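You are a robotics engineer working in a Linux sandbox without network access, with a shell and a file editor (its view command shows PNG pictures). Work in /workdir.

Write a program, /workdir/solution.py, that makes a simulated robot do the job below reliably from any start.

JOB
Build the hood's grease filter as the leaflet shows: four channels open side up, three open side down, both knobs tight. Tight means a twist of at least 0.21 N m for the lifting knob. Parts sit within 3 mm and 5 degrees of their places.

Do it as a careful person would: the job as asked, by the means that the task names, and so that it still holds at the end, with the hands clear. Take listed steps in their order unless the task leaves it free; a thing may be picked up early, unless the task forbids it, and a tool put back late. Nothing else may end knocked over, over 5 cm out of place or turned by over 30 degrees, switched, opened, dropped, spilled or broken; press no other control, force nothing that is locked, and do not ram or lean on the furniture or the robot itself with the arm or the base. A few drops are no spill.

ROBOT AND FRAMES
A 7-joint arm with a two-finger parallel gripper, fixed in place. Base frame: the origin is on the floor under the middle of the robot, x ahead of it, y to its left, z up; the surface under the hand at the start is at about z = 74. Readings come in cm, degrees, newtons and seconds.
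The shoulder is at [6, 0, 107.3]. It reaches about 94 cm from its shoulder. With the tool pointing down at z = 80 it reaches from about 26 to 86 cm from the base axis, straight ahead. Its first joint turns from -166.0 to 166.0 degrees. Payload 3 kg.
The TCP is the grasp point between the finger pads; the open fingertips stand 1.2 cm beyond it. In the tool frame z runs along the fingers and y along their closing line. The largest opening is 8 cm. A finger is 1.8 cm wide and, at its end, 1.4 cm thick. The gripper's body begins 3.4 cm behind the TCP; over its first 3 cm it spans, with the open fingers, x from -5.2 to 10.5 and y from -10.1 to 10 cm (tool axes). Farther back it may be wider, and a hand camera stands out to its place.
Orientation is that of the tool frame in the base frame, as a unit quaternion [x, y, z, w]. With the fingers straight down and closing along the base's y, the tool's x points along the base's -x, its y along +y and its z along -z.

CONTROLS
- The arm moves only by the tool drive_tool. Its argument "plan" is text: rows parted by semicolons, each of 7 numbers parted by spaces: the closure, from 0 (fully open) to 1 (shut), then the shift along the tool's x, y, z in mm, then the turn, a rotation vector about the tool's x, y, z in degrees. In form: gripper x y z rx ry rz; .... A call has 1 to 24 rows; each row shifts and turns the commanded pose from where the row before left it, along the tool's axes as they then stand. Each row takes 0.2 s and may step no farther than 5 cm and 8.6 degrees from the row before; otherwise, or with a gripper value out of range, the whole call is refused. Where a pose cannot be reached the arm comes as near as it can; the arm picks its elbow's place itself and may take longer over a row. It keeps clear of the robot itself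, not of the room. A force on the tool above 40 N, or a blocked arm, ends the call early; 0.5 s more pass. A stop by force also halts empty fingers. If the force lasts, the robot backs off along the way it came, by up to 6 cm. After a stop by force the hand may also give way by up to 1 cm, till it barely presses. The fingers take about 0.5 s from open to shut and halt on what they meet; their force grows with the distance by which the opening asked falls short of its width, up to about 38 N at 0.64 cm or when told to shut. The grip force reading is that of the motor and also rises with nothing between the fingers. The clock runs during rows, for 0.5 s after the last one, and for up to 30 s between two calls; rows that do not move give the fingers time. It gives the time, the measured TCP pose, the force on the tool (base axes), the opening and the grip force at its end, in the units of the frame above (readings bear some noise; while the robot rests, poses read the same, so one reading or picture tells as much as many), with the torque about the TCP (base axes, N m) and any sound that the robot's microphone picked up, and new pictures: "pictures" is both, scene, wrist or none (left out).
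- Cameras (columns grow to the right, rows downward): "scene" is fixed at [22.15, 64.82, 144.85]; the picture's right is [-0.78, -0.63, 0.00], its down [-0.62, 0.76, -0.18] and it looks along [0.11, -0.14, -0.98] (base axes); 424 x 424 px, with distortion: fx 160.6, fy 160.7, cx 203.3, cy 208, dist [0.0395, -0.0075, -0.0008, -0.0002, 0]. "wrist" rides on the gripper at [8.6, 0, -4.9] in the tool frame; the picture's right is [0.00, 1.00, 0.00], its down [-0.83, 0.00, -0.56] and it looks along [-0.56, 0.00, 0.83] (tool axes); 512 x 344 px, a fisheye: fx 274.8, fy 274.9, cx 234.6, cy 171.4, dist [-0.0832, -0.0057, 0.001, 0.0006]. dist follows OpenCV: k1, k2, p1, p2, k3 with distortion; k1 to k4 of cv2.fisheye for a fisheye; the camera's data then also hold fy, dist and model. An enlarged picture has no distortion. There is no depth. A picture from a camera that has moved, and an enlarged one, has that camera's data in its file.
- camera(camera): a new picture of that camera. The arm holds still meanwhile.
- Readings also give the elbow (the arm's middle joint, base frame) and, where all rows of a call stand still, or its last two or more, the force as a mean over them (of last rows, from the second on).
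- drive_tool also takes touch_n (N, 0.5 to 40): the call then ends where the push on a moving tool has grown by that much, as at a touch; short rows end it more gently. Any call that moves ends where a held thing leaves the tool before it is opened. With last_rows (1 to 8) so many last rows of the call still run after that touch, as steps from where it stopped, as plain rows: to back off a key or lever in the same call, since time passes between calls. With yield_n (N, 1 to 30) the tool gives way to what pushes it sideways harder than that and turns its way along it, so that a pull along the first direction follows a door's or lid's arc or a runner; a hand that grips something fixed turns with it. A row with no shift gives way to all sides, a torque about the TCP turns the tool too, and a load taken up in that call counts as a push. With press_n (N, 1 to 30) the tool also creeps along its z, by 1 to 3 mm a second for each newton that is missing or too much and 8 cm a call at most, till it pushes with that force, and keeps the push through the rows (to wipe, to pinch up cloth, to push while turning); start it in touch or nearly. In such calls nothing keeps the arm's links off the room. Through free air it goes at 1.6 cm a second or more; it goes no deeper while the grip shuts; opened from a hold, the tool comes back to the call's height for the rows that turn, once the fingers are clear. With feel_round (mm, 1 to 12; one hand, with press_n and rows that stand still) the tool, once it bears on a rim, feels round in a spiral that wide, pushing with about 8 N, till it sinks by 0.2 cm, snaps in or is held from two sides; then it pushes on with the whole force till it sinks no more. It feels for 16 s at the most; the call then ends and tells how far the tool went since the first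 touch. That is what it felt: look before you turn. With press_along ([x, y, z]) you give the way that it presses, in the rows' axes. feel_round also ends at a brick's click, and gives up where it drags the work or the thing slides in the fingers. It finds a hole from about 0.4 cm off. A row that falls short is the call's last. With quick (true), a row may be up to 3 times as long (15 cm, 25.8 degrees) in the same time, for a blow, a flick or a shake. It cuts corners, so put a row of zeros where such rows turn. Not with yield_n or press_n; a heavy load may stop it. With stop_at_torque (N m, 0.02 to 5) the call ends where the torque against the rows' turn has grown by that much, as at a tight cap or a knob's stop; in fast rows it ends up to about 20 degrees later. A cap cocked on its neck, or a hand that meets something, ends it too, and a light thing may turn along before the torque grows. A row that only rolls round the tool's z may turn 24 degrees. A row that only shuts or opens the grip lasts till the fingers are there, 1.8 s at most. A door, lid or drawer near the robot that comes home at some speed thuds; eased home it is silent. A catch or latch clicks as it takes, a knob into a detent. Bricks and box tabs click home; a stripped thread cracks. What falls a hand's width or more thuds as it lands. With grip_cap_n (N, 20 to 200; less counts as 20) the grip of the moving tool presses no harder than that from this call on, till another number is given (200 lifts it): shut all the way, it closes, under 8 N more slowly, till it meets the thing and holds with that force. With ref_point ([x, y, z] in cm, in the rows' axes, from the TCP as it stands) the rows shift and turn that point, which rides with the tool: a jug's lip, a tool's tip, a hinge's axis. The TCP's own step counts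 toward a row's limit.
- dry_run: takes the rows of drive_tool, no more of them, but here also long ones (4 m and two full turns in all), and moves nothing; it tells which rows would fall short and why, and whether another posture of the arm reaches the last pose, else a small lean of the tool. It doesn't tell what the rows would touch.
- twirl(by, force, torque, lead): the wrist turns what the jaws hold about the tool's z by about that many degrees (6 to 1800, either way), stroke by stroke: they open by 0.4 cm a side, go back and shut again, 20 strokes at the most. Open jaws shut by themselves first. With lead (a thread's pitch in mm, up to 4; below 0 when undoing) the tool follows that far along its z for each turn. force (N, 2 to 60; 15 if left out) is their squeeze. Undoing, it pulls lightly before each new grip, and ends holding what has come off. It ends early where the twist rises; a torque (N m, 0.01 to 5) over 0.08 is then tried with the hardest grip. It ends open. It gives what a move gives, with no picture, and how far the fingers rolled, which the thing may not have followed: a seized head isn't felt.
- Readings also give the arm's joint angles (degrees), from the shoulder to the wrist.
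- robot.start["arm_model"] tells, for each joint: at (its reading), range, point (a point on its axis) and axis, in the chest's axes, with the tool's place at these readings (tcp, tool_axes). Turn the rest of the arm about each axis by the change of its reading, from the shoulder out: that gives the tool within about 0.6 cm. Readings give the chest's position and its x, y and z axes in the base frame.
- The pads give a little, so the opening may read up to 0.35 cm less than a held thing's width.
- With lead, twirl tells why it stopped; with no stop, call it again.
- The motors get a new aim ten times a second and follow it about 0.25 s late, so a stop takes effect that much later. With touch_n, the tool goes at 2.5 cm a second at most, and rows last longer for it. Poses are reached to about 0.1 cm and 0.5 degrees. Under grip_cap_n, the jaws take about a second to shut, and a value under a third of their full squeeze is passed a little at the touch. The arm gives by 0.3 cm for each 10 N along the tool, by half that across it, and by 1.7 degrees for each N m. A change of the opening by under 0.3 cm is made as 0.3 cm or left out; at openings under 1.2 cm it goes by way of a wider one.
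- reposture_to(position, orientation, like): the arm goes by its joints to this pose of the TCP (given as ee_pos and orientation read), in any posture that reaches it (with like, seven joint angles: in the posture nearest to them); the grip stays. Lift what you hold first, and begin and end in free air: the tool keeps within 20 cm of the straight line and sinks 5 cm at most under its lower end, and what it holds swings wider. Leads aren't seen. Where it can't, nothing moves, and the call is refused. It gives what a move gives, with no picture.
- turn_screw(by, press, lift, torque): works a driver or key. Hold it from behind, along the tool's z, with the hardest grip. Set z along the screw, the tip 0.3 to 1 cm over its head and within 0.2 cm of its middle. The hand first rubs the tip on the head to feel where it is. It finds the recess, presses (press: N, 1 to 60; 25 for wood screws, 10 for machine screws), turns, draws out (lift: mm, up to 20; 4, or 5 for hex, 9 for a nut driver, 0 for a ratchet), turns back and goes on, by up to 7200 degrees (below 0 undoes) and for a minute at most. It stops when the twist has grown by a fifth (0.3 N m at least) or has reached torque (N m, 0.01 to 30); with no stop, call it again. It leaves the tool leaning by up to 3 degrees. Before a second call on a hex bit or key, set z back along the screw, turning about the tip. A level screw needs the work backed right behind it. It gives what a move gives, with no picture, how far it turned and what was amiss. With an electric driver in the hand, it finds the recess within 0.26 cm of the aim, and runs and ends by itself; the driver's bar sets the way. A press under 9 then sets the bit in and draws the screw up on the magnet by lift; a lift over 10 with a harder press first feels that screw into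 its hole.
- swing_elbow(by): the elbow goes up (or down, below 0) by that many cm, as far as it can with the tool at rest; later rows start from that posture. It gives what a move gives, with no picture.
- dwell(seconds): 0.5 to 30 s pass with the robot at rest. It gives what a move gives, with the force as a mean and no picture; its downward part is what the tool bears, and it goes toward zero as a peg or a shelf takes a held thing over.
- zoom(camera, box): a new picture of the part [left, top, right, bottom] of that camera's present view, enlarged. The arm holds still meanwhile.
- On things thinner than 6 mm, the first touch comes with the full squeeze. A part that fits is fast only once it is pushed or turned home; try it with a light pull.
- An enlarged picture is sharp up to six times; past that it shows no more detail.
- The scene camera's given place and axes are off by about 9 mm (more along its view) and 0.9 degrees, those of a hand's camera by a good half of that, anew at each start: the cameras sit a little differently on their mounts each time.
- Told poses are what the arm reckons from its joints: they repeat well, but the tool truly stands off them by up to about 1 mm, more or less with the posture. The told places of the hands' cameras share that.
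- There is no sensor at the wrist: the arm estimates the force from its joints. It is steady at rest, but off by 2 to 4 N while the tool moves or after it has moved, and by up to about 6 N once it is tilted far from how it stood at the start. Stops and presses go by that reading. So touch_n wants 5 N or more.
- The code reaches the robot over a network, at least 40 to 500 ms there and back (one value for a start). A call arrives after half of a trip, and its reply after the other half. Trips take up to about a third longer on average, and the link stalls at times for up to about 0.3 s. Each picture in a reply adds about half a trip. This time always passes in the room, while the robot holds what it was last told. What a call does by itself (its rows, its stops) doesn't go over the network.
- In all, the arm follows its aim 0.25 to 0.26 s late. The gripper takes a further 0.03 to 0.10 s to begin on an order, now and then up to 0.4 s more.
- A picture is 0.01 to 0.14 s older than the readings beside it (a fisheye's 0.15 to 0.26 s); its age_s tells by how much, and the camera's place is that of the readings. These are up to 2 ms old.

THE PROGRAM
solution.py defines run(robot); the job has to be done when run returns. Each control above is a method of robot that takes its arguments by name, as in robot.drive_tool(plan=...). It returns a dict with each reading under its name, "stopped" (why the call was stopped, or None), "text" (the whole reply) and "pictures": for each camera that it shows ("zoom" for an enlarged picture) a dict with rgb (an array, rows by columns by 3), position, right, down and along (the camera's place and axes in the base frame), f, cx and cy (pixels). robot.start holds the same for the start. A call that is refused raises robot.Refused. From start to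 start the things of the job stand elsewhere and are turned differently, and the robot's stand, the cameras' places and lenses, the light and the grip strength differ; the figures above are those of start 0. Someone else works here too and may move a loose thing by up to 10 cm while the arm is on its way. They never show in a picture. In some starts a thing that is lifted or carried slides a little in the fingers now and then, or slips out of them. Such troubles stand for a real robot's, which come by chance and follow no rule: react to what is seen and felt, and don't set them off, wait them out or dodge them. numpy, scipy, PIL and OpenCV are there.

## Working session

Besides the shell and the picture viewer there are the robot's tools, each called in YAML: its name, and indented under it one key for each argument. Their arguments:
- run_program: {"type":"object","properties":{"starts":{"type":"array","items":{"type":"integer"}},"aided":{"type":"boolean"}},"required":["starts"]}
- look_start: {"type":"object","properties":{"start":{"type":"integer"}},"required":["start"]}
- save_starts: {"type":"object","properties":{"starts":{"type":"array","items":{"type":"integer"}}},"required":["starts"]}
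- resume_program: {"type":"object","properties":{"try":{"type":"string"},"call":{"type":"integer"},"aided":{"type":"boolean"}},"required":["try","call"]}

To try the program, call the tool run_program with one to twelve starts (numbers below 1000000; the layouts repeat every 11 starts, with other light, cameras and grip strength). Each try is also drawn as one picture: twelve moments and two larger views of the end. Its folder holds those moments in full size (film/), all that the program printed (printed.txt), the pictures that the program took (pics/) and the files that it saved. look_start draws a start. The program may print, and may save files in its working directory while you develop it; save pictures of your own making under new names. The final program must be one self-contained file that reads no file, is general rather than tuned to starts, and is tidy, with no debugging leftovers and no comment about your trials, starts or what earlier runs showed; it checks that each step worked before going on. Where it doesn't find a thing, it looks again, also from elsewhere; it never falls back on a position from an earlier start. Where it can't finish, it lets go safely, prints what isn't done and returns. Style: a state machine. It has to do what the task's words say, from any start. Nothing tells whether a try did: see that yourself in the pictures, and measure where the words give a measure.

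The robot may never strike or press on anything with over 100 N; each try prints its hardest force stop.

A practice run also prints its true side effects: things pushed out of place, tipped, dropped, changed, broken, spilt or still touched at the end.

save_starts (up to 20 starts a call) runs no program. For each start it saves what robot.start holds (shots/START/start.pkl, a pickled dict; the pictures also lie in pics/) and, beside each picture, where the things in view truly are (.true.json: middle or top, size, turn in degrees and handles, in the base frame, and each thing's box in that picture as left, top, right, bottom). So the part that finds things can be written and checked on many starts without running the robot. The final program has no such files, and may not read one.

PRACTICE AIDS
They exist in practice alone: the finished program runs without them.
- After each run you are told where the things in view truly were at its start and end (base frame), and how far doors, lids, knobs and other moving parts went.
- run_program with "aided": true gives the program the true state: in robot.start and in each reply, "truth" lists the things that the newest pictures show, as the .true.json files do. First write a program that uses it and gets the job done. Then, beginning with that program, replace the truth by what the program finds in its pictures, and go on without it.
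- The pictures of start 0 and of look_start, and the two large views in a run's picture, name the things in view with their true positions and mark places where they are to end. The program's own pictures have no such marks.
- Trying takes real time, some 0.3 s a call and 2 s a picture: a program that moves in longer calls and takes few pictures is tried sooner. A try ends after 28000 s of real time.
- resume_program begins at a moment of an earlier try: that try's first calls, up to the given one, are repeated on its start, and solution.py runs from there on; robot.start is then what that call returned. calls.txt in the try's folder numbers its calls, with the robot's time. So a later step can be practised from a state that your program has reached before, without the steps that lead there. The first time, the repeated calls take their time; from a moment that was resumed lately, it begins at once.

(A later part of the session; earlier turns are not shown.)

```bash
cd /workdir; cat src/e_planning.py src/f_arm.py
```

```text
# ---------------------------------------------------------------- where the arm can go

FLIP = nudge([0, 0, 0, 180, 0, 0])
SHOULDER = np.array([6.0, 0.0, 107.3])
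UPPER_ARM, FOREARM, WRIST_OFFSET, HAND_LENGTH = 32.66, 39.28, 8.8, 20.7
PALM = [box(-2.1, 2.1, -9.8, 9.8, -6, -3.4), box(-2.1, 2.1, -10.4, 10.4, -6, -4.0), box(-5.5, 0, -1.8, 1.8, -6, -4.4),
        box(-3.5, 3.5, -10.6, 10.6, -12, -5.1), box(3.5, 10.9, -2.6, 2.6, -10, -4.8), box(-7, 7, -7, 7, -28, -7)]
CRUISE = TABLE + 10.0
STROKE = 130


def upright(x, y, z, yaw):
    return level(x, y, z, yaw) @ FLIP


def cruising(tool):
    """The pose, brought up to the height at which the hand travels."""
    return raised(tool, max(0, CRUISE - tool[2, 3]))


def azimuth(place):
    return heading(place[:2] - SHOULDER[:2])


def radius(place):
    return np.linalg.norm(place[:2] - SHOULDER[:2])


def stance(tool):
    """x, y, z, the wrist's twist from the arm's plane (45 to 405 degrees), and the lean about the tool's x and y."""
    axis = np.cross(-UP, tool[:3, 2])
    lean = axis * np.degrees(np.arccos(np.clip(-tool[2, 2], -1, 1))) / (np.linalg.norm(axis) + 1e-12)
    straight = turned(-lean) @ tool[:3, :3]
    twist = (heading(straight[:, 0]) - azimuth(tool[:3, 3]) - 45) % 360 + 45
    return np.r_[tool[:3, 3], twist, (lean @ straight)[:2]]


def tool_at(numbers):
    return upright(*numbers[:3], numbers[3] + azimuth(numbers[:2])) @ nudge([0, 0, 0, *numbers[4:], 0])


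def lookout(degrees, distance=36):
    """A pose high up and near the robot, at that azimuth."""
    return tool_at(np.r_[SHOULDER[:2] + distance * direction(np.clip(degrees, -140, 140))[:2], TABLE + 29, 180, 0, 0])


def wrist_of(tool):
    """The top of the hand and the wrist's centre, with the elbow up."""
    top = moved(tool, [0, 0, -HAND_LENGTH])
    inward = SHOULDER - top - tool[:3, 2] * ((SHOULDER - top) @ tool[:3, 2])
    return top, top + WRIST_OFFSET * inward / np.linalg.norm(inward)


def spare_reach(tool):
    """By how much (cm) the pose lies within the arm's reach and its wrist's turn."""
    twist = stance(tool)[3]
    return min(UPPER_ARM + FOREARM - 0.7 - np.linalg.norm(wrist_of(tool)[1] - SHOULDER),
               radius(tool[:3, 3]) - 28, (twist - 82) / 5, (368 - twist) / 5)


class Room:
    """The things that the hand, what it holds and the forearm have to clear from above."""

    def __init__(self, things):
        self.points = np.vstack([np.empty((0, 3))] + [moved(thing.pose, thing.shape.tops) for thing in things])
        self.berths = np.array([thing.shape.berth for thing in things for _ in thing.shape.tops])
        self.tall = self.points[self.points[:, 2] > TABLE + 9]

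    def clearance(self, tool, gap, held=None):
        """Least room (cm, 3 at most) beyond the things' berths. held is a thing posed in the tool's frame."""
        boxes = np.array(finger_boxes(gap) + PALM)
        lowest = moved(tool, [0, 0, 0])[2] + np.minimum(*(boxes * tool[2, :3]).swapaxes(0, 1)).sum(axis=1).min()
        if lowest < TABLE + 0.1:
            return lowest - TABLE - 0.1
        near = (self.points[:, 2] > lowest - 5) & (np.abs(self.points - tool[:3, 3])[:, :2].max(axis=1) < 28)
        points, berths = moved(inverse(tool), self.points[near]), self.berths[near]
        boxes[:, 0, 2] = -30
        room = (box_distance(points, boxes) - berths).min(initial=3)
        if held:
            room = min(room, self.gap_to(Thing(held.shape, tool @ held.pose)))
        top, wrist = wrist_of(tool)
        way = SHOULDER + 30 * UP - wrist
        links = np.array([(top + wrist) / 2, wrist, *(wrist + way * k / np.linalg.norm(way) for k in (6, 12, 18))])
        return (np.linalg.norm(self.tall[:, None] - links, axis=2) - 10).min(initial=room)

    def gap_to(self, part):
        """Least room beside and under a part."""
        x, y, _ = part.shape.size / 2
        return (box_distance(moved(inverse(part.pose), self.points), box(-x, x, -y, y, 0, 30)[None]) - self.berths).min()

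    def ease(self, tool, gap):
        """Least of the spare reach and the clearance."""
        reach = spare_reach(tool)
        return min(reach, self.clearance(tool, gap)) if reach > 0 else reach

    def route(self, start, goal, gap, held=None):
        """Tool poses from start to goal, round the leaflet if need be; None if there is no clear way."""
        ends = stance(start), stance(goal)
        need = min(1.5, *(self.clearance(tool, gap, held) - 0.15 for tool in (start, goal)))
        for pulls in sorted(itertools.product((0, 7, 14, 24, 36), repeat=2), key=sum):
            for veer in (0, 40, -40) if any(pulls) else (0,):
                vias = [end - np.r_[pull * direction(azimuth(end) + s * veer), 0, 0, 0]
                        for end, pull, s in zip(ends, pulls, (1, -1))]
                for via in vias:
                    via[2] = max(via[2], min(CRUISE, max(ends[0][2], ends[1][2])))
                poses = [tool_at(numbers) for numbers in waypoints([ends[0], *vias, ends[1]])]
                if all(wrist_reaches(tool) and self.clearance(tool, gap, held) >= need for tool in poses):
                    return poses
        return None


def wrist_reaches(tool):
    return np.linalg.norm(wrist_of(tool)[1] - SHOULDER) < UPPER_ARM + FOREARM - 0.4


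def waypoints(stances):
    """Stances a short step apart along the given ones, kept away from the robot's base."""
    nearest_allowed = min(33, radius(stances[0]), radius(stances[-1]))
    for first, second in itertools.pairwise(stances):
        change = second - first
        count = max(np.linalg.norm(change[:3]) / 3.5, np.abs(change[3:]).max() / 7)
        for share in span(0, 1, 1 / max(count, 1e-9))[1:] if count > 1e-6 else ():
            numbers = first + share * change
            numbers[:3] += max(0, nearest_allowed - radius(numbers)) * direction(azimuth(numbers))
            yield numbers


# ---------------------------------------------------------------- how each part is taken and where it goes

@dataclass(frozen=True)
class Handling:
    """How the fingers deal with a part."""
    width: float  # what the opening reads while they hold it
    gap: float  # the opening with which they come and go
    height: float  # of the TCP over the part's underside
    across: tuple  # places of the TCP across the part
    mark: float  # the feature along the part that the camera has to see; 0 for none
    entry: float  # height over the table from which it is let into its seat
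    sights: tuple  # shifts of the tool (x, y) from over the seat, where the camera sees the frame beside the part
    spots: tuple  # places (along, height) on which a fingertip can press to draw it over the table


HANDLING = {
    TROUGH: Handling(0.18, 1.25, 1.6, (-1.94, 1.94), 9.55, 4.7, ((5, 0),), ((0, 0.12), (-6, 0.12), (6, 0.12))),
    CAP: Handling(3.96, 4.8, 1.6, (0,), 9.55, 4.7, ((5, 0),), ((0, 1.6), (-6, 1.6), (6, 1.6))),
    COMB: Handling(1.3, 2.3, 1.4, (0,), 0, 4.7, ((9, 2), (9, -2)),
                   ((0, 0.5), (-6, 0.5), (6, 0.5), (-11, 1.62), (11, 1.62))),
    TOPPLED: Handling(1.52, 2.6, 1.4, (0.56,), 0, 4.7, (), ((0, 1.4), (-6, 1.4), (6, 1.4))),
    RAIL: Handling(3.57, 4.4, 1.35, (0,), 9.6, 7.0, ((5, 4.5), (5, -4.5)), ((0, 0.9), (-5, 0.9), (5, 0.9))),
    KNOB: Handling(2.89, 3.9, 1.7, (0,), 0, 7.0, ((0, 3), (0, -3)), ((0, 1.8),))}

STEPS = [[Thing(TROUGH, level(x, 0, 0.3, 90)) for x in (-9, 9, -3, 3)],
         [Thing(COMB, level(0, y, 1.9, 0)) for y in (-6, 6)],
         [Thing(CAP, level(x, 0, 2.4, 90)) for x in (0, -6, 6)],
         [Thing(RAIL, level(0, y, 4.1, yaw)) for y, yaw in ((-10.1, 180), (10.1, 0))],
         [Thing(KNOB, level(0, y, 5.0, 0)) for y in (-10.8, 10.8)]]


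def kind_of(part):
    return COMB if part.shape is TOPPLED else part.shape


def alike(shape):
    """The turns about its upright that leave the part as it is."""
    return {RAIL: (0,), KNOB: range(0, 360, 30)}.get(shape, (0, 180))


def offset(part, seat):
    """How far the ends of a part lie from where they would in the seat with that pose."""
    ends = np.outer([-0.5, 0.5], [part.shape.size[0] * (part.shape is not KNOB), 0, 0])
    return min(np.linalg.norm(moved(part.pose, ends) - moved(seat @ level(0, 0, 0, turn), ends), axis=1).max()
               for turn in alike(part.shape))


def grips(shape, eye):
    """The tool's poses in a part's frame, best first: near its middle, with its mark under the camera."""
    how = HANDLING[shape]
    places = how.mark - eye.mount[0, 3] + np.array([1.0, 0.4, 1.6]) if how.mark else [-3.0 * (shape is COMB)]
    return [level(0, 0, 0, yaw) @ upright(along, across, how.height, 0)
            for along in places for across in how.across for yaw in ((0, 180) if shape is RAIL else (0,))]


def presses(part, room):
    """The best poses of the shut fingers on the part; they lean for more reach, or to keep off a neighbour."""
    corners = np.array(list(itertools.product((-0.9, 0.9), (-1.45, 1.45), [1.2])))
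    own, options = Room([part]), []
    leans = [(0, 0), *itertools.product((8, 16, 24, 32, 40, 48), (0, 50, -50))]
    for (lean, side), (along, height), twist in itertools.product(leans, HANDLING[part.shape].spots, range(90, 361, 15)):
        spot = moved(part.pose, [along, 0, height])
        tool = nudge([0, 0, 0, *lean * direction(azimuth(spot) - 90 + side)]) @ upright(0, 0, 0, twist + azimuth(spot))
        tips = moved(tool, corners)
        tool[:3, 3] = spot - tips[tips[:, 2] < tips[:, 2].min() + 0.1].mean(axis=0)
        if (spare_reach(cruising(tool)) > 0 and spare_reach(tool) > 0.5 and own.clearance(raised(tool, 0.3), 0) > 0
                and (ease := room.ease(tool, 0)) > 0.2):
            options.append(((lean + abs(along)) / 10 + (abs(side) + abs(twist - 200)) / 200 - min(ease, 2), tool))
    return [tool for _, tool in sorted(options, key=lambda option: option[0])[:20]]


def rescue_grips(shape):
    """(cost, grip, roll, opening) for many grips on a part. The tool comes rolled by that much from square."""
    how = HANDLING[shape]
    holds = [(across, how.width, how.gap) for across in how.across] + [(0, 3.96, 4.8)] * (shape is TROUGH)
    places = {KNOB: (0,), COMB: (-3, 3), TOPPLED: (-3, 3)}.get(shape, (0, -2.5, 2.5, -5, 5))
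    yaws, angles = alike(KNOB if shape is KNOB else CAP), (0, 12, -12, 24, -24)
    for (across, width, gap), along, yaw, lift, roll, pitch in itertools.product(holds, places, yaws, (0, 0.35),
                                                                                 angles, angles):
        sines = np.abs(np.sin(np.radians([roll, pitch])))
        tips = how.height - 1.2 + lift + 0.9 * sines[1]
        if tips + width / 2 * sines[0] < shape.size[2] - 0.35:
            grip = upright(along, across, tips, yaw) @ nudge([0, 0, 0, 0, pitch, 0]) @ level(0, 0, -1.2, 0)
            cost = abs(along) / 5 + 2 * lift + abs(roll) / 15 + abs(pitch) / 25
            yield cost, grip, roll, gap + 0.2 + 2.4 * sines[0]


def backed_off(tool):
    """The pose from which the tool comes in along its own axis."""
    return tool @ level(0, 0, -max(4, (tool[2, 3] - CRUISE) / tool[2, 2]), 0)


def best_rescue(part, room, tried):
    """The grip, the tool's pose and the opening for taking a part however it lies, away from the places tried."""
    options = []
    for cost, grip, roll, gap in rescue_grips(part.shape):
        tool = part.pose @ grip @ level(0, 0, 1.2, 0) @ nudge([0, 0, 0, roll, 0, 0]) @ level(0, 0, -1.2, 0)
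        _, _, _, twist, *lean = stance(tool)
        if np.hypot(*lean) < 35 and spare_reach(backed_off(tool)) > 0 and (ease := room.ease(tool, gap)) > -0.3:
            cost += np.hypot(*lean) / 40 + abs(twist - 220) / 200 - 5 * min(ease, 0.4)
            cost += sum(np.linalg.norm(tool[:3, 3] - place) < 1.5 for place in tried)
            options.append((cost, grip, tool, gap))
    return min(options, key=lambda option: option[0])[1:] if options else None


@dataclass
class Plan:
    """A part, turned by spin, the grip on it, and its seat, turned by turn; no seat if it is only put down."""
    part: Thing
    spin: float
    grip: np.ndarray
    seat: Thing = None
    turn: float = 0


class Bench:
    """What is known of the things on the table, and the plans that follow from it."""

    def __init__(self, eye):
        self.eye, self.frame, self.leaflet, self.outline = eye, None, None, None
        self.loose, self.filled, self.blanks = [], [], []

    def fill(self, seat):
        self.filled.append(seat)
        self.frame = Thing(assembled(self.filled), self.frame.pose)

    def things(self, but=None):
        return [thing for thing in (self.frame, self.leaflet, *self.loose) if thing and thing is not but]

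    def trust(self, part):
        """The part's margin, less something for each time that a close look found nothing at its place."""
        return part.margin - 0.15 * sum(np.linalg.norm(part.place - blank) < 2.5 for blank in self.blanks)

    def wanted(self, shape):
        """The surest loose parts of that shape, as many as there are empty seats for them."""
        count = sum(seat.shape is shape and seat not in self.filled for step in STEPS for seat in step)
        parts = [part for part in self.loose if kind_of(part) is shape and self.trust(part) > 0]
        return sorted(parts, key=self.trust, reverse=True)[:count]

    def open_seats(self):
        """The empty seats of the leaflet's first unfinished step."""
        return next((seats for step in STEPS if (seats := [seat for seat in step if seat not in self.filled])), [])

    def widen(self):
        """Notes that the table reaches at least as far as the things that stand on it."""
        parts = [part for shape in HANDLING for part in self.wanted(shape)]
        points = [moved(thing.pose, thing.shape.cloud)[:, :2] for thing in (self.frame, self.leaflet, *parts)]
        self.outline = cv2.convexHull(np.vstack(points + ([] if self.outline is None else [self.outline])
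                                                ).astype(np.float32))[:, 0]

    def on_table(self, part):
        ends = moved(part.pose, np.outer([-0.3, 0.3], [part.shape.size[0], 0, 0]))
        return all(cv2.pointPolygonTest(self.outline, tuple(end[:2]), True) > -1 for end in ends)

    def seatings(self):
        """For each grip on the part that is due: (cost, grip, seat, turn) of its best way into a seat, if any."""
        seats, room, options = self.open_seats(), Room([Thing(FRAME, self.frame.pose), self.leaflet]), []
        for grip in grips(seats[0].shape, self.eye):
            ways = []
            for (rank, seat), turn in itertools.product(enumerate(seats), alike(seats[0].shape)):
                tool = self.frame.pose @ seat.pose @ level(0, 0, 0, turn) @ grip
                if (ease := room.ease(tool, HANDLING[seat.shape].gap)) > 0:
                    ways.append((rank + abs(stance(tool)[3] - 220) / 200 - min(ease, 0.5), grip, seat, turn))
            options += [min(ways, key=lambda way: way[0])] if ways else []
        return options

    def plans(self, part, room, seatings, least=0.0):
        """(cost, plan) for each way of taking the part as it lies with at least that much room to spare."""
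        for (rank, (cost, grip, seat, turn)), spin in itertools.product(enumerate(seatings), alike(part.shape)):
            tool = part.pose @ level(0, 0, 0, spin) @ grip
            if (ease := room.ease(tool, HANDLING[part.shape].gap)) > least:
                cost += rank / 50 + abs(stance(tool)[3] - 220) / 200 - 4 * min(ease, 0.6)
                yield cost, Plan(part, spin, grip, seat, turn)

    def due_parts(self):
        return self.wanted(self.open_seats()[0].shape)

    def best_plan(self):
        """The best way to seat one of the parts that are due, else to lift one so as to lay it down better."""
        shape = self.open_seats()[0].shape
        parts = [part for part in self.due_parts() if part.shape is shape]
        for seatings in (self.seatings(), [(0, grip, None, 0) for grip in grips(shape, self.eye)]):
            options = [option for part in parts for option in self.plans(part, Room(self.things(part)), seatings)]
            if options:
                return min(options, key=lambda option: option[0])[1]
        return None

    def slides(self, part, room):
        """The free ways of the part over the table, shortest first, each as a list of shifts."""
        least = min(0.2, room.gap_to(part) - 0.05)
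        ways, seen = [[(0, 0)]], {(0, 0)}
        for way in ways:
            for dx, dy in ((1, 0), (0, 1), (-1, 0), (0, -1), (1, 1), (-1, 1), (-1, -1), (1, -1)):
                cell = (way[-1][0] + dx, way[-1][1] + dy)
                if cell not in seen and len(way) < 14:
                    seen.add(cell)
                    shifts = [level(1.7 * x, 1.7 * y, 0, 0) for x, y in way[1:] + [cell]]
                    after = Thing(part.shape, shifts[-1] @ part.pose)
                    if self.on_table(after) and room.gap_to(after) > least:
                        ways.append(way + [cell])
                        yield shifts

    def best_draw(self, part):
        """A pose in which to press on the part and the shifts that bring it to where it can be taken, or None.

        A comb that lies on its side is only drawn a little towards its underside, which tips it upright.
        """
        room = Room(self.things(part))
        tools, seatings = presses(part, room), self.seatings()
        if tools and part.shape is TOPPLED:
            return tools[0], [pose_of(-way * part.pose[:3, 1]) for way in span(0.3, 2.1, 0.3)]
        for obstacles in (room, Room([self.frame, self.leaflet])) if tools else ():
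            for shifts in self.slides(part, obstacles):
                if any(self.plans(Thing(part.shape, shifts[-1] @ part.pose), obstacles, seatings, 0.9)):
                    for tool in tools:
                        if all(obstacles.ease(shift @ tool, 0) > 0.1 for shift in shifts[::-1]):
                            return tool, shifts
        return None

    def stroke_start(self, place):
        """The pose of the tool, at that place, from which the wrist has most room for a stroke."""
        room = Room([self.leaflet, *self.loose])

        def worth(start):
            tools = [tool_at(np.r_[place, twist, 0, 0]) for twist in span(start - STROKE, start, 13)]
            return min(1.0, *(room.ease(tool, 4.5) for tool in tools)) - abs(start - 290) / 500

        return tool_at(np.r_[place, max(range(220, 361, 10), key=worth), 0, 0])

    def parking(self, held, gap, near):
        """The nearest free place on the table for the held part from which it can be taken well, or None."""
        room, seatings = Room(self.things()), self.seatings()
        grid = itertools.product(*(span(low, high, 3) for low, high in zip(self.outline.min(0), self.outline.max(0))))
        for x, y in sorted(grid, key=lambda place: np.linalg.norm(place - near[:2])):
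            for yaw in range(0, 360, 30):
                part = Thing(held.shape, level(x, y, TABLE, yaw))
                if not self.on_table(part) or np.abs(moved(inverse(self.frame.pose), part.place)[:2]).max() < 13:
                    continue
                if (room.gap_to(part) > 1.5 and room.ease(part.pose @ inverse(held.pose), gap) > 0.8
                        and any(self.plans(part, room, seatings, 0.8))):
                    return part
        return None

# ---------------------------------------------------------------- driving the arm

TORQUE = 0.3
LOOKOUT_JOINTS = (-31, 0, 155, 0, 55, 0)


class Arm:
    """Moves the tool through poses given in the base frame, and keeps track of what the motors aim at."""

    def __init__(self, robot):
        self.robot, self.eye, self.opening = robot, Eye(robot.start), 8.0
        self.note(robot.start)
        self.aim = self.tool

    def note(self, reply):
        self.reply, self.tool, self.gap = reply, tool_pose(reply), reply['finger_gap']
        return reply

    def drive(self, rows, opening=None, look=False, **options):
        """Runs rows of shifts (mm) and turns along the tool's axes; returns False if they were stopped."""
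        self.opening = self.opening if opening is None else opening
        for first in range(0, len(rows), 24):
            if look and first + 24 >= len(rows):
                options['pictures'] = 'wrist'
            plan = '; '.join(' '.join(f'{value:.3f}' for value in (1 - self.opening / 8, *row))
                             for row in rows[first:first + 24])
            if self.note(self.robot.drive_tool(plan=plan, **options))['stopped']:
                self.aim = self.tool
                return False
        return True

    def arrive(self, pose):
        """Takes the pose for the motors' aim, unless the tool has fallen short of it."""
        shift, turn = self.miss(pose)
        self.aim = self.tool if np.linalg.norm(shift) > 0.3 or np.linalg.norm(turn) > 1.5 else pose

    def follow(self, poses, opening=None, step=4.5, rest=3, **options):
        """Drives through the poses; returns False if the move was stopped."""
        rows, last = [], self.aim
        for pose in poses:
            shift, turn = pose[:3, 3] - last[:3, 3], turn_of(inverse(last) @ pose)
            count = int(max(1, np.ceil(np.linalg.norm(shift) / step), np.ceil(np.linalg.norm(turn) / 8)))
            rows += [[*(10 * shift / count @ last[:3, :3] @ turned(turn * k / count)), *(turn / count)]
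                     for k in range(count)]
            last = pose
        if done := self.drive(rows + [[0] * 6] * rest, opening, **options):
            self.arrive(last)
        return done

    def roll(self, by, step=23, **options):
        """Turns the tool about its own axis; returns False if the turn was stopped."""
        goal, count = self.aim @ level(0, 0, 0, by), int(abs(by) / step) + 1
        if done := self.drive([[0, 0, 0, 0, 0, by / count]] * count, **options):
            self.arrive(goal)
        return done

    def go(self, pose, **options):
        """Drives straight to the pose, and corrects the reckoned aim a little by where the tool arrives."""
        arrived = self.follow([pose], **options)
        self.aim = self.beside(self.aim, 0.3, *self.miss(self.aim))
        return arrived

    def miss(self, pose):
        return self.tool[:3, 3] - pose[:3, 3], turn_of(self.tool @ inverse(pose))

    @staticmethod
    def beside(pose, share, shift, turn):
        return pose_of(pose[:3, 3] + share * shift, turned(share * turn) @ pose[:3, :3])

    def settle(self, pose, within, length=0):
        """Works the tool onto the pose, in small steps, until a part of that length would lie right at both ends."""
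        self.go(pose)
        for _ in range(8):
            ends = [[-length / 2, 0, 0], [length / 2, 0, 0]]
            if np.linalg.norm((moved(self.tool, ends) - moved(pose, ends))[:, :2], axis=1).max() < within:
                break
            self.follow([self.beside(self.aim, -0.6, *self.miss(pose))], rest=2)
        self.aim = pose

    def lower(self, by, step=0.4, look=False):
        """Goes straight down until the tool touches something; returns whether it did."""
        start = self.aim
        touched = not self.go(raised(start, -by), touch_n=7, step=step, look=look)
        if touched and np.linalg.norm(self.miss(start)[0][:2]) < 0.3:
            self.aim = raised(start, self.tool[2, 3] - start[2, 3])
        return touched

    def feel(self):
        """Feels round, bearing lightly on a rim, until what the fingers hold sinks in."""
        self.follow([], press_n=8, feel_round=3)
        self.aim = self.tool

    def grip(self, opening):
        self.follow([], opening=opening, rest=4)

    def twirl(self, by):
        """Screws on what stands between the fingers; returns why that ended early, or an empty text."""
        reply = self.note(self.robot.twirl(by=by, lead=1, force=15, torque=TORQUE))
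        self.aim, self.opening = self.tool, self.gap
        log('twirl', reply['fingers rolled'], reply['strokes'], reply['stopped'], reply['moment'], self.tool[:3, 3], reply['time_s']) #D
        return reply['stopped'] or ''

    def look(self):
        if 'wrist' not in self.reply['pictures']:
            self.follow([], rest=1, look=True)
        return View(self.eye, self.reply)

    def twisted(self):
        """Whether the elbow has drifted to one side, which takes the first joint towards its stop."""
        return abs(self.reply['joint angles'][2]) > 35

    def cramped(self, pose):
        """Whether the tool has fallen short of the pose, or the first joint is near its stop."""
        shift, turn = self.miss(pose)
        return np.linalg.norm(shift) > 1 or np.linalg.norm(turn) > 4 or abs(self.reply['joint angles'][0]) > 150

    def untwist(self, pose):
        """Goes to a lookout pose by the joints, with the elbow straight up."""
        self.note(self.robot.reposture_to(position=list(pose[:3, 3]), like=[azimuth(pose[:3, 3]), *LOOKOUT_JOINTS],
                                          orientation=list(Rotation.from_matrix(pose[:3, :3]).as_quat())))
        self.arrive(pose)
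```

```bash
cd /workdir; cat src/g_job.py
```

```text
# ---------------------------------------------------------------- the job

State = enum.Enum('State', 'FIND_FRAME CALIBRATE SURVEY CHOOSE DRAW_OUT PICK CARRY INSERT TIGHTEN VERIFY SEARCH '
                           'RESCUE REGRIP PUT_DOWN FINISH END')
PATIENCE = 12
CALIBRATION_STANCES = ((180, 19, 4.5, 9), (180, 19, 4.5, -9), (135, 11, 1, 0), (90, 19, 4.5, 0), (225, 11, 1, 0),
                       (270, 19, 4.5, 9), (270, 19, 4.5, -9), (315, 11, 1, 0), (360, 19, 4.5, 0))
SEARCH_STANCES = ((90, 19, 4.5, 0), (180, 19, 4.5, 9), (180, 19, 4.5, -9), (270, 19, 4.5, 9), (270, 19, 4.5, -9),
                  (360, 19, 4.5, 0))


class Job:
    """The state machine. Each state is the method of that name, and returns the state that comes next."""

    def __init__(self, robot):
        self.arm = Arm(robot)
        self.bench = Bench(self.arm.eye)
        self.views = []  # of the last sweep
        self.plan = None
        self.held = None  # the part in the fingers, posed in the tool's frame
        self.stray = None  # a part that fell or sits askew, where it was last known to be
        self.tried = []  # the places at which the fingers have gone for it
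        self.setbacks = 0  # since a part was last seated
        self.attempts = 0  # to seat the part since it was picked up
        self.searches = 0  # in vain, for the part that is due

    def run(self, state=State.FIND_FRAME):
        while state is not State.END:
            log('==', state.name, len(self.bench.filled)) #D
            try:
                state = getattr(self, state.name.lower())()
            except self.arm.robot.Refused as refusal:
                print(f'A move was refused: {refusal}')
                log('REFUSED', refusal) #D
                self.arm.aim, self.setbacks = self.arm.tool, self.setbacks + 4
                state = State.END if state is State.FINISH else State.SURVEY if self.bench.loose else State.FIND_FRAME
            if self.setbacks > PATIENCE and state is not State.END:
                state = State.FINISH

    def setback(self, what, state):
        """Lifts the hand clear after something went wrong; returns the state to go on with."""
        pass #D
        print(what) #F
        log('SETBACK', what) #D
        self.setbacks += 1
        self.rise(look=False)
        return state

    # ------------------------------------------------------------ moves and looks that the states share

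    def cross(self, goal, opening=None, look=False):
        """Goes over the things to the pose; returns False if there is no way, or the move was stopped."""
        arm = self.arm
        poses = Room(self.bench.things()).route(arm.aim, goal, max(arm.gap, opening or 0), self.held)
        if poses is None: log('NO ROUTE', stance(goal)) #D
        return poses is not None and arm.follow(poses, opening, look=look)

    def untwist(self, towards):
        """Straightens the arm high over the table, facing that pose; returns whether it could."""
        pose = lookout(azimuth(towards[:3, 3]))
        log('untwist', self.arm.reply['joint angles']) #D
        if clear := self.cross(pose) and self.arm.tool[2, 3] > TABLE + 22:
            self.arm.untwist(pose)
        return clear

    def travel(self, goal, opening=None, look=True):
        """Crosses to the pose, straightening the arm on the way if need be; returns whether it got there."""
        if self.arm.twisted() and not self.held:
            self.untwist(goal)
        if not self.cross(goal, opening, look):
            return False
        return not self.arm.cramped(goal) or (self.untwist(goal) and self.cross(goal, opening, look)
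                                              and not self.arm.cramped(goal))

    def rise(self, look=True):
        if self.arm.aim[2, 3] < CRUISE - 0.1:
            self.arm.go(raised(self.arm.aim, 1.5), step=0.25, rest=0)
            self.arm.go(cruising(self.arm.aim), look=look)

    def look(self):
        """A view of the room, without what the held part covers."""
        view = self.arm.look()
        if self.held:
            view.hide(self.in_hand())
        return view

    def sweep(self, azimuths, distance=36):
        """Views from high up, along an arc round the robot."""
        return [self.look() for degrees in azimuths if self.travel(lookout(degrees, distance), None if self.held else 8.0)]

    def circle(self, place, stances):
        """Views of a place on the table from those of the stances (twist, height, shift x, y) that have room."""
        room = Room(self.bench.things())
        poses = [tool_at(np.r_[place[:2], TABLE + height, twist, 0, 0]) @ level(x, y, 0, 0)
                 for twist, height, x, y in stances]
        return [self.look() for pose in poses if room.ease(pose, 8.0) > 0 and self.travel(pose, 8.0)]

    def holding(self):
        return self.arm.gap > 0.1

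    def holding_square(self):
        return abs(self.arm.gap - HANDLING[self.held.shape].width) < 0.12

    def release_gap(self):
        return max(1.25, self.arm.gap + 0.85)

    def in_hand(self):
        return Thing(self.held.shape, self.arm.tool @ self.held.pose)

    def measure_held(self):
        view = self.arm.look()
        part = in_fingers(self.in_hand(), view)
        log('held', (inverse(self.plan.grip), inverse(view.tool) @ part.pose), support(part, [view])) #D
        self.held = Thing(part.shape, inverse(view.tool) @ part.pose)

    def astray(self, part, what):
        """A setback after which that part has to be searched for."""
        self.stray, self.held = part, None
        return self.setback(what, State.SEARCH)

    def lost(self):
        log('LOST', self.arm.tool, inverse(self.bench.frame.pose) @ self.arm.tool, self.arm.reply['stopped']) #D
        return self.astray(self.in_hand(), f'The {self.held.shape.name} slipped out of the fingers.')

    def let_go(self):
        self.held = None
        self.arm.grip(self.release_gap())

    def seated(self):
        self.bench.fill(self.plan.seat)
        self.setbacks, self.searches, self.stray, self.tried = 0, 0, None, []
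        return State.CHOOSE

    def look_again(self, part):
        """Updates a loose part from the present view; returns it, or None if it isn't there."""
        bench = self.bench
        seen = identify(part, [self.look()], bench.things(part), 2.5, 1.5, 9, loyalty=0.1)
        log('again', seen.shape.name, (part.pose, seen.pose), seen.margin) #D
        bench.loose.remove(part)
        if seen.margin <= 0:
            bench.blanks.append(part.place)
            return None
        bench.loose.append(seen)
        return seen

    def seat_pose(self):
        """Where the part of the plan is to go."""
        return self.bench.frame.pose @ self.plan.seat.pose @ level(0, 0, 0, self.plan.turn)

    # ------------------------------------------------------------ the states

    def find_frame(self):
        """Looks round for the frame, and for the leaflet that stands behind it."""
        bench, start, self.views = self.bench, tool_pose(self.arm.robot.start)[:3, 3], []
        for offsets in ((-25, 0, 25), (50, 75, -50, -75)):
            self.views += self.sweep(azimuth(start) + np.array(offsets) + 5 * self.setbacks)
            bench.frame = find_frame(self.views, Thing(FRAME, pose_of(start)))
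            bench.leaflet = bench.frame and find_leaflet(self.views, bench.frame)
            if bench.leaflet:
                return State.CALIBRATE
        return self.setback('The frame or the leaflet is not in sight.', State.FIND_FRAME)

    def calibrate(self):
        """Looks at the frame from all sides, to learn how the camera sits on the hand."""
        eye, bench = self.arm.eye, self.bench
        views = self.circle(bench.frame.place, CALIBRATION_STANCES)
        frame = calibrate(bench.frame, views + nearest(self.views, bench.frame.place, 3))
        log('calibrated', frame and frame.pose, len(views), (eye.told, eye.mount), frame and [support(frame, [v]) for v in views]) #D
        if not frame:
            eye.mount = eye.told
            return self.setback('The views of the frame disagree.', State.FIND_FRAME)
        bench.frame = frame
        return State.SURVEY

    def survey(self):
        """Looks over the table for the frame, the leaflet and the loose parts; from elsewhere after a vain search."""
        bench = self.bench
        distance, shift, width = ((36, 0, 50), (46, 8, 60), (34, -8, 75))[self.searches % 3]
        self.views = self.sweep(azimuth(bench.frame.place) + shift + span(-width, width, 25), distance)
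        if support(bench.frame, nearest(self.views, bench.frame.place, 2) or [self.look()]) < 0.45:
            log('FRAME MOVED', support(bench.frame, nearest(self.views, bench.frame.place, 2))) #D
            frame = find_frame(self.views, bench.frame)
            if not frame:
                self.searches += 1
                return self.setback('The frame is not in sight.', State.SURVEY)
            bench.frame = refine(frame, nearest(self.views, frame.place, 3))
        if self.held:
            return State.CARRY if self.plan.seat and self.attempts < 3 else State.PUT_DOWN
        bench.leaflet = find_leaflet(self.views, bench.frame) or bench.leaflet
        bench.loose = find_parts(self.views, [bench.frame, bench.leaflet])
        log('parts', support(bench.frame, nearest(self.views, bench.frame.place, 2)), *[f'{p.shape.name[-5:]}{p.place[:2].round(1)}{p.margin:.2f}' for p in bench.loose]) #D
        bench.widen()
        return State.CHOOSE

    def choose(self):
        """Picks the next part in the leaflet's order, and the way to take it."""
        bench = self.bench
        if not bench.open_seats():
            return State.FINISH
        if self.stray and len(bench.due_parts()) < len(bench.open_seats()):
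            return State.SEARCH
        if not bench.due_parts():
            self.searches, bench.blanks = self.searches + 1, []
            return self.setback(f'No {bench.open_seats()[0].shape.name} is in sight.', State.SURVEY)
        self.plan, self.attempts = bench.best_plan(), 0
        return State.PICK if self.plan else State.DRAW_OUT

    def draw_out(self):
        """Presses a fingertip on a part that can't be taken where it lies, and draws it to where it can."""
        arm, bench = self.arm, self.bench
        for part in bench.due_parts():
            if draw := bench.best_draw(part):
                break
        else:
            self.searches += 1
            return self.setback('No part that is due can be reached.', State.SURVEY)
        tool, shifts = draw
        log('draw', part.shape.name, stance(tool), len(shifts), shifts[-1][:3, 3]) #D
        if not self.travel(cruising(tool), 0.0):
            return self.setback(f'The way to the {part.shape.name} is blocked.', State.SURVEY)
        seen = self.look_again(part)
        if not seen:
            return self.setback(f'The {part.shape.name} is not where it was.', State.SURVEY)
        if seen.shape is not part.shape or abs(turn_of(inverse(part.pose) @ seen.pose)[2]) > 20:
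            return self.setback(f'The {part.shape.name} lies otherwise than it seemed.', State.CHOOSE)
        tool = level(*(seen.place - part.place), 0) @ tool
        if not arm.lower(arm.aim[2, 3] - tool[2, 3] - 2, step=0.4):
            arm.settle(raised(tool, 2), 0.15)
            arm.lower(2.6, step=0.25)
        log('pressed', arm.tool[2, 3] - tool[2, 3], arm.reply['wrist_force']) #D
        if abs(arm.tool[2, 3] - tool[2, 3]) > 0.5:
            return self.setback(f'The fingertip did not come down on the {part.shape.name}.', State.SURVEY)
        arm.follow([shift @ arm.aim for shift in shifts], step=0.6, press_n=7, press_along=list(-UP @ arm.tool[:3, :3]))
        log('drawn', arm.tool[2, 3] - tool[2, 3], arm.reply['wrist_force'], arm.reply['stopped']) #D
        arm.aim, seen.pose = arm.tool, shifts[-1] @ seen.pose
        self.setbacks += 0.5
        self.rise()
        if seen.shape is TOPPLED:
            bench.loose.remove(seen)
            self.stray = Thing(COMB, seen.pose)
            return State.SEARCH
        if not self.look_again(seen):
            return self.setback(f'The {part.shape.name} did not follow the finger.', State.SURVEY)
        return State.CHOOSE

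    def pick(self):
        """Comes down on the part, looking at it from two heights, and takes it."""
        arm, bench, plan = self.arm, self.bench, self.plan
        part, shape, gap = plan.part, plan.part.shape, HANDLING[plan.part.shape].gap
        spin = level(0, 0, 0, plan.spin)
        if not self.travel(cruising(part.pose @ spin @ plan.grip), gap):
            return self.setback(f'The way to the {shape.name} is blocked.', State.SURVEY)
        for height in (3.5, 0):
            part = self.look_again(part)
            if not part:
                return self.setback(f'The {shape.name} is not where it was.', State.SURVEY)
            tool = part.pose @ spin @ plan.grip
            if (part.shape is not shape or abs(turn_of(inverse(plan.part.pose) @ part.pose)[2]) > 20
                    or Room(bench.things(part)).ease(tool, gap) < -0.1):
                return self.setback(f'The {shape.name} lies otherwise than it seemed.', State.CHOOSE)
            arm.settle(raised(tool, arm.aim[2, 3] - tool[2, 3]), 0.15 if height else 0.06)
            touched = arm.lower(arm.aim[2, 3] - tool[2, 3] - height, step=0.4 if height else 0.25, look=height > 0)
            if touched and arm.tool[2, 3] > tool[2, 3] + 0.25:
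                bench.loose.remove(part)
                return self.astray(part, f'The fingers met something over the {shape.name}.')
        bench.loose.remove(part)
        self.held = Thing(shape, inverse(arm.tool) @ part.pose @ spin)
        arm.grip(0.0)
        log('gripped', arm.gap, arm.reply['grasp_force'], (inverse(self.plan.grip), self.held.pose)) #D
        if not self.holding_square():
            arm.grip(gap)
            return self.astray(part, f'The fingers missed the {shape.name}.')
        self.rise()
        if not self.holding():
            return self.lost()
        self.measure_held()
        return State.CARRY if plan.seat else State.PUT_DOWN

    def carry(self):
        """Brings the part over its seat, and there looks at it and at the frame together."""
        bench, how, views = self.bench, HANDLING[self.held.shape], []
        tool = cruising(self.seat_pose() @ self.plan.grip)
        if spare_reach(self.seat_pose() @ self.plan.grip) < -0.2 or self.attempts >= 3 or not self.holding_square():
            return State.PUT_DOWN
        for shifts in (how.sights, [(0, 0)]):
            for x, y in () if views else shifts:
                arrived = self.travel(tool @ level(x, y, 0, 0))
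                if not self.holding():
                    return self.lost()
                if arrived:
                    self.measure_held()
                    views.append(self.look())
        self.attempts += 1
        if not views:
            return self.setback('The way to the frame is blocked.', State.SURVEY)
        frame = refine(bench.frame, views, loose=(0.3, 0.3, 0, 0, 0, 1))
        log('frame', (bench.frame.pose, frame.pose), [support(frame, [view]) for view in views]) #D
        if support(frame, views) < 0.45:
            return self.setback('The frame is not where it was.', State.SURVEY)
        bench.frame = frame
        return State.INSERT

    def insert(self):
        """Lets the part down into its seat, feeling for it if the part comes to rest on a rim."""
        arm, shape, seat = self.arm, self.held.shape, self.seat_pose()
        tool, depth = seat @ inverse(self.held.pose), HANDLING[shape].entry - self.plan.seat.place[2]
        low, high = np.sort([tool[2, 3], (seat @ self.plan.grip)[2, 3]]) + 0.5 * (shape is KNOB)
        arm.go(cruising(tool), rest=0)
        if self.holding() and not arm.lower(CRUISE - tool[2, 3] - depth, step=0.4):
            arm.settle(raised(tool, depth), 0.045, shape.size[0])
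            if self.holding():
                arm.lower(depth + 0.9, step=0.2)
        log('inserted', shape.name, self.plan.seat.place, arm.tool[2, 3] - low, high - low, (tool, arm.tool), arm.reply['wrist_force']) #D
        for _ in range(2):
            if self.holding() and (0.55 if self.attempts == 1 else 0.3) < arm.tool[2, 3] - high < depth + 0.3:
                arm.feel()
                log('FELT', arm.tool[2, 3] - high, (tool, arm.tool)) #D
        if not self.holding():
            return self.lost()
        if not low - 0.5 < arm.tool[2, 3] < high + 0.3:
            self.arm.look() #D
            return self.setback(f'The {shape.name} did not go in.', State.CARRY)
        if shape is KNOB:
            return State.TIGHTEN
        self.let_go()
        return State.VERIFY

    def tighten(self):
        """Screws the knob down, one stroke of the wrist at a time, until the twist is reached twice running."""
        arm, self.held, stops = self.arm, None, 0
        start = self.bench.stroke_start(np.r_[arm.tool[:2, 3], (self.seat_pose() @ self.plan.grip)[2, 3]])
        for _ in range(24):
            stop = arm.twirl(np.clip(stance(arm.aim)[3] - 90, 10, STROKE))
            stops = stops + 1 if 'torque' in stop else 0
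            if stops == 2:
                return State.VERIFY
            if (stop and not stops) or arm.gap < HANDLING[KNOB].gap - 0.3:
                break
            if not (arm.roll(stance(arm.aim)[3] - stance(start)[3]) and arm.go(start, step=0.3, rest=1, touch_n=10)):
                break
        arm.grip(HANDLING[KNOB].gap)
        return self.astray(Thing(KNOB, self.seat_pose()), 'The knob does not get tight.')

    def verify(self):
        """Looks from two sides whether the part that was let go sits in its seat."""
        frame, target = self.bench.frame, Thing(self.plan.seat.shape, self.seat_pose())
        self.rise()
        over, views = self.arm.aim, [self.look()]
        if any(self.cross(over @ level(3, y, -3, 0), look=True) for y in (6, -6)):
            views.append(self.look())
        play = (0.1, 0.1, 0.3, 0, 0, 0) if target.shape is KNOB else (0.2, 0.3, 0.3, 3, 2, 2)
        part = refine(target, views, [frame], play, (0.4, 0.2, 0.1))
        log('verify', len(views), (target.pose, part.pose), offset(part, target.pose), support(part, views, [frame])) #D
        if offset(part, target.pose) > 0.5 or support(part, views, [frame]) < 0.4:
            return self.astray(target, f'The {target.shape.name} does not seem to sit in its seat.')
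        return self.seated()

    def search(self):
        """Looks from all sides for the stray part, and tells whether it is in its seat, on the table or askew."""
        bench, seat = self.bench, self.plan and self.plan.seat
        views = self.circle(self.stray.place + 2 * self.searches * direction(135 * self.searches), SEARCH_STANCES)
        for other in bench.loose if views else ():
            if np.linalg.norm(other.place - self.stray.place) < 25:
                other.pose = refine(other, views, [bench.frame], (0.5, 0.5, 0, 0, 0, 2)).pose
        part = views and find_stray(self.stray, views, bench.things())
        if not part:
            self.searches += 1
            return self.setback(f'The {self.stray.shape.name} is not in sight.', State.SURVEY)
        log('found', part.shape.name, part.pose, inverse(bench.frame.pose) @ part.pose, part.margin, len(views)) #D
        self.stray = part
        if seat and part.shape is seat.shape is KNOB:
            if np.linalg.norm((part.place - self.seat_pose()[:3, 3])[:2]) < 0.6:
                return State.REGRIP
        elif seat and part.shape is seat.shape and offset(part, self.seat_pose()) < 0.45:
            return self.seated()
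        if not lies_flat(part) or overlap(part, bench.frame) > 0.5:
            return State.RESCUE
        bench.loose.append(Thing(part.shape, level(*part.place[:2], TABLE, heading(part.pose[:, 0])), 0.2))
        self.stray = None
        return State.CHOOSE

    def rescue(self):
        """Takes the stray part from where it has come to rest, and lifts it clear."""
        arm, part = self.arm, self.stray
        way = best_rescue(part, Room(self.bench.things()), self.tried)
        if not way:
            self.searches += 1
            return self.setback(f'The fingers have no room at the {part.shape.name}.', State.SURVEY)
        grip, tool, gap = way
        log('rescue', stance(tool), grip, gap, Room(self.bench.things()).ease(tool, gap)) #D
        self.tried.append(tool[:3, 3])
        if not self.travel(backed_off(tool), gap, look=False):
            return self.setback(f'The way to the {part.shape.name} is blocked.', State.SEARCH)
        arm.settle(backed_off(tool), 0.08)
        arm.go(tool, step=0.25, touch_n=7)
        log('reached', (tool, arm.tool), arm.reply['wrist_force']) #D
        if np.linalg.norm(arm.miss(tool)[0]) < 0.5:
            arm.grip(0.0)
        log('rescue grip', arm.gap, arm.reply['wrist_force']) #D
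        if arm.opening or not self.holding():
            arm.grip(gap)
            arm.go(backed_off(tool), step=0.5)
            return self.setback(f'The fingers missed the {part.shape.name}.', State.SEARCH)
        self.held, self.stray, self.plan = Thing(part.shape, inverse(grip)), None, Plan(part, 0, grip)
        if arm.go(raised(arm.aim, 1.5), step=0.25, rest=0) and arm.go(raised(arm.aim, 6), step=1, rest=0):
            lifted = self.in_hand()
            arm.go(cruising(level(*lifted.place, heading(lifted.pose[:, 0])) @ grip), look=True)
        return State.PUT_DOWN if self.holding() else self.lost()

    def regrip(self):
        """Comes down again on a knob that stands on its stud."""
        arm, tool = self.arm, self.bench.stroke_start(self.stray.place + HANDLING[KNOB].height * UP)
        if not self.travel(cruising(tool), HANDLING[KNOB].gap, look=False):
            return self.setback('The way to the knob is blocked.', State.SEARCH)
        arm.settle(cruising(tool), 0.06)
        if arm.lower(CRUISE - tool[2, 3], step=0.25) and arm.tool[2, 3] > tool[2, 3] + 0.5:
            return self.setback('The fingers met something over the knob.', State.SEARCH)
        return State.TIGHTEN

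    def put_down(self):
        """Lays the held part on a free place of the table, from which it can be taken afresh."""
        arm, bench = self.arm, self.bench
        part = bench.parking(self.held, self.release_gap(), arm.tool[:3, 3])
        if not part:
            return self.setback(f'The table has no room for the {self.held.shape.name}.', State.SURVEY)
        tool = part.pose @ inverse(self.held.pose)
        log('park', part.pose) #D
        if self.travel(cruising(tool), look=False) and not arm.lower(CRUISE - tool[2, 3] - 2, step=0.4):
            arm.lower(3.2, step=0.2)
        log('parked', (tool, arm.tool), arm.gap) #D
        if not self.holding():
            return self.lost()
        bench.loose.append(Thing(part.shape, part.pose, 0.1))
        if arm.tool[2, 3] - tool[2, 3] > 1.2:
            return self.setback(f'The place for the {part.shape.name} is not free.', State.PUT_DOWN)
        self.let_go()
        self.rise(look=False)
        self.setbacks += 0.5
        return State.CHOOSE

    def finish(self):
        """Lays down what is still held, takes the hand clear, and tells what isn't done."""
        arm, bench = self.arm, self.bench
        for _ in range(3):
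            if self.held:
                self.put_down()
        if self.held:
            arm.lower(arm.aim[2, 3] - TABLE, step=0.25)
            self.let_go()
        self.rise(look=False)
        if bench.frame:
            self.travel(tool_at(np.r_[bench.frame.place + 19 * UP, 180, 0, 0]) @ level(6, 0, 0, 0), 8.0)
        missing = [seat.shape.name for step in STEPS for seat in step if seat not in bench.filled]
        print('Not fitted: ' + ', '.join(missing) if missing else 'The filter is built and both knobs are tight.')
        return State.END


def run(robot):
    robot = Recorder(robot) #D
    try: #D
        Job(robot).run() #D
    finally: #D
        robot.save() #D
    return #D
    Job(robot).run()
```

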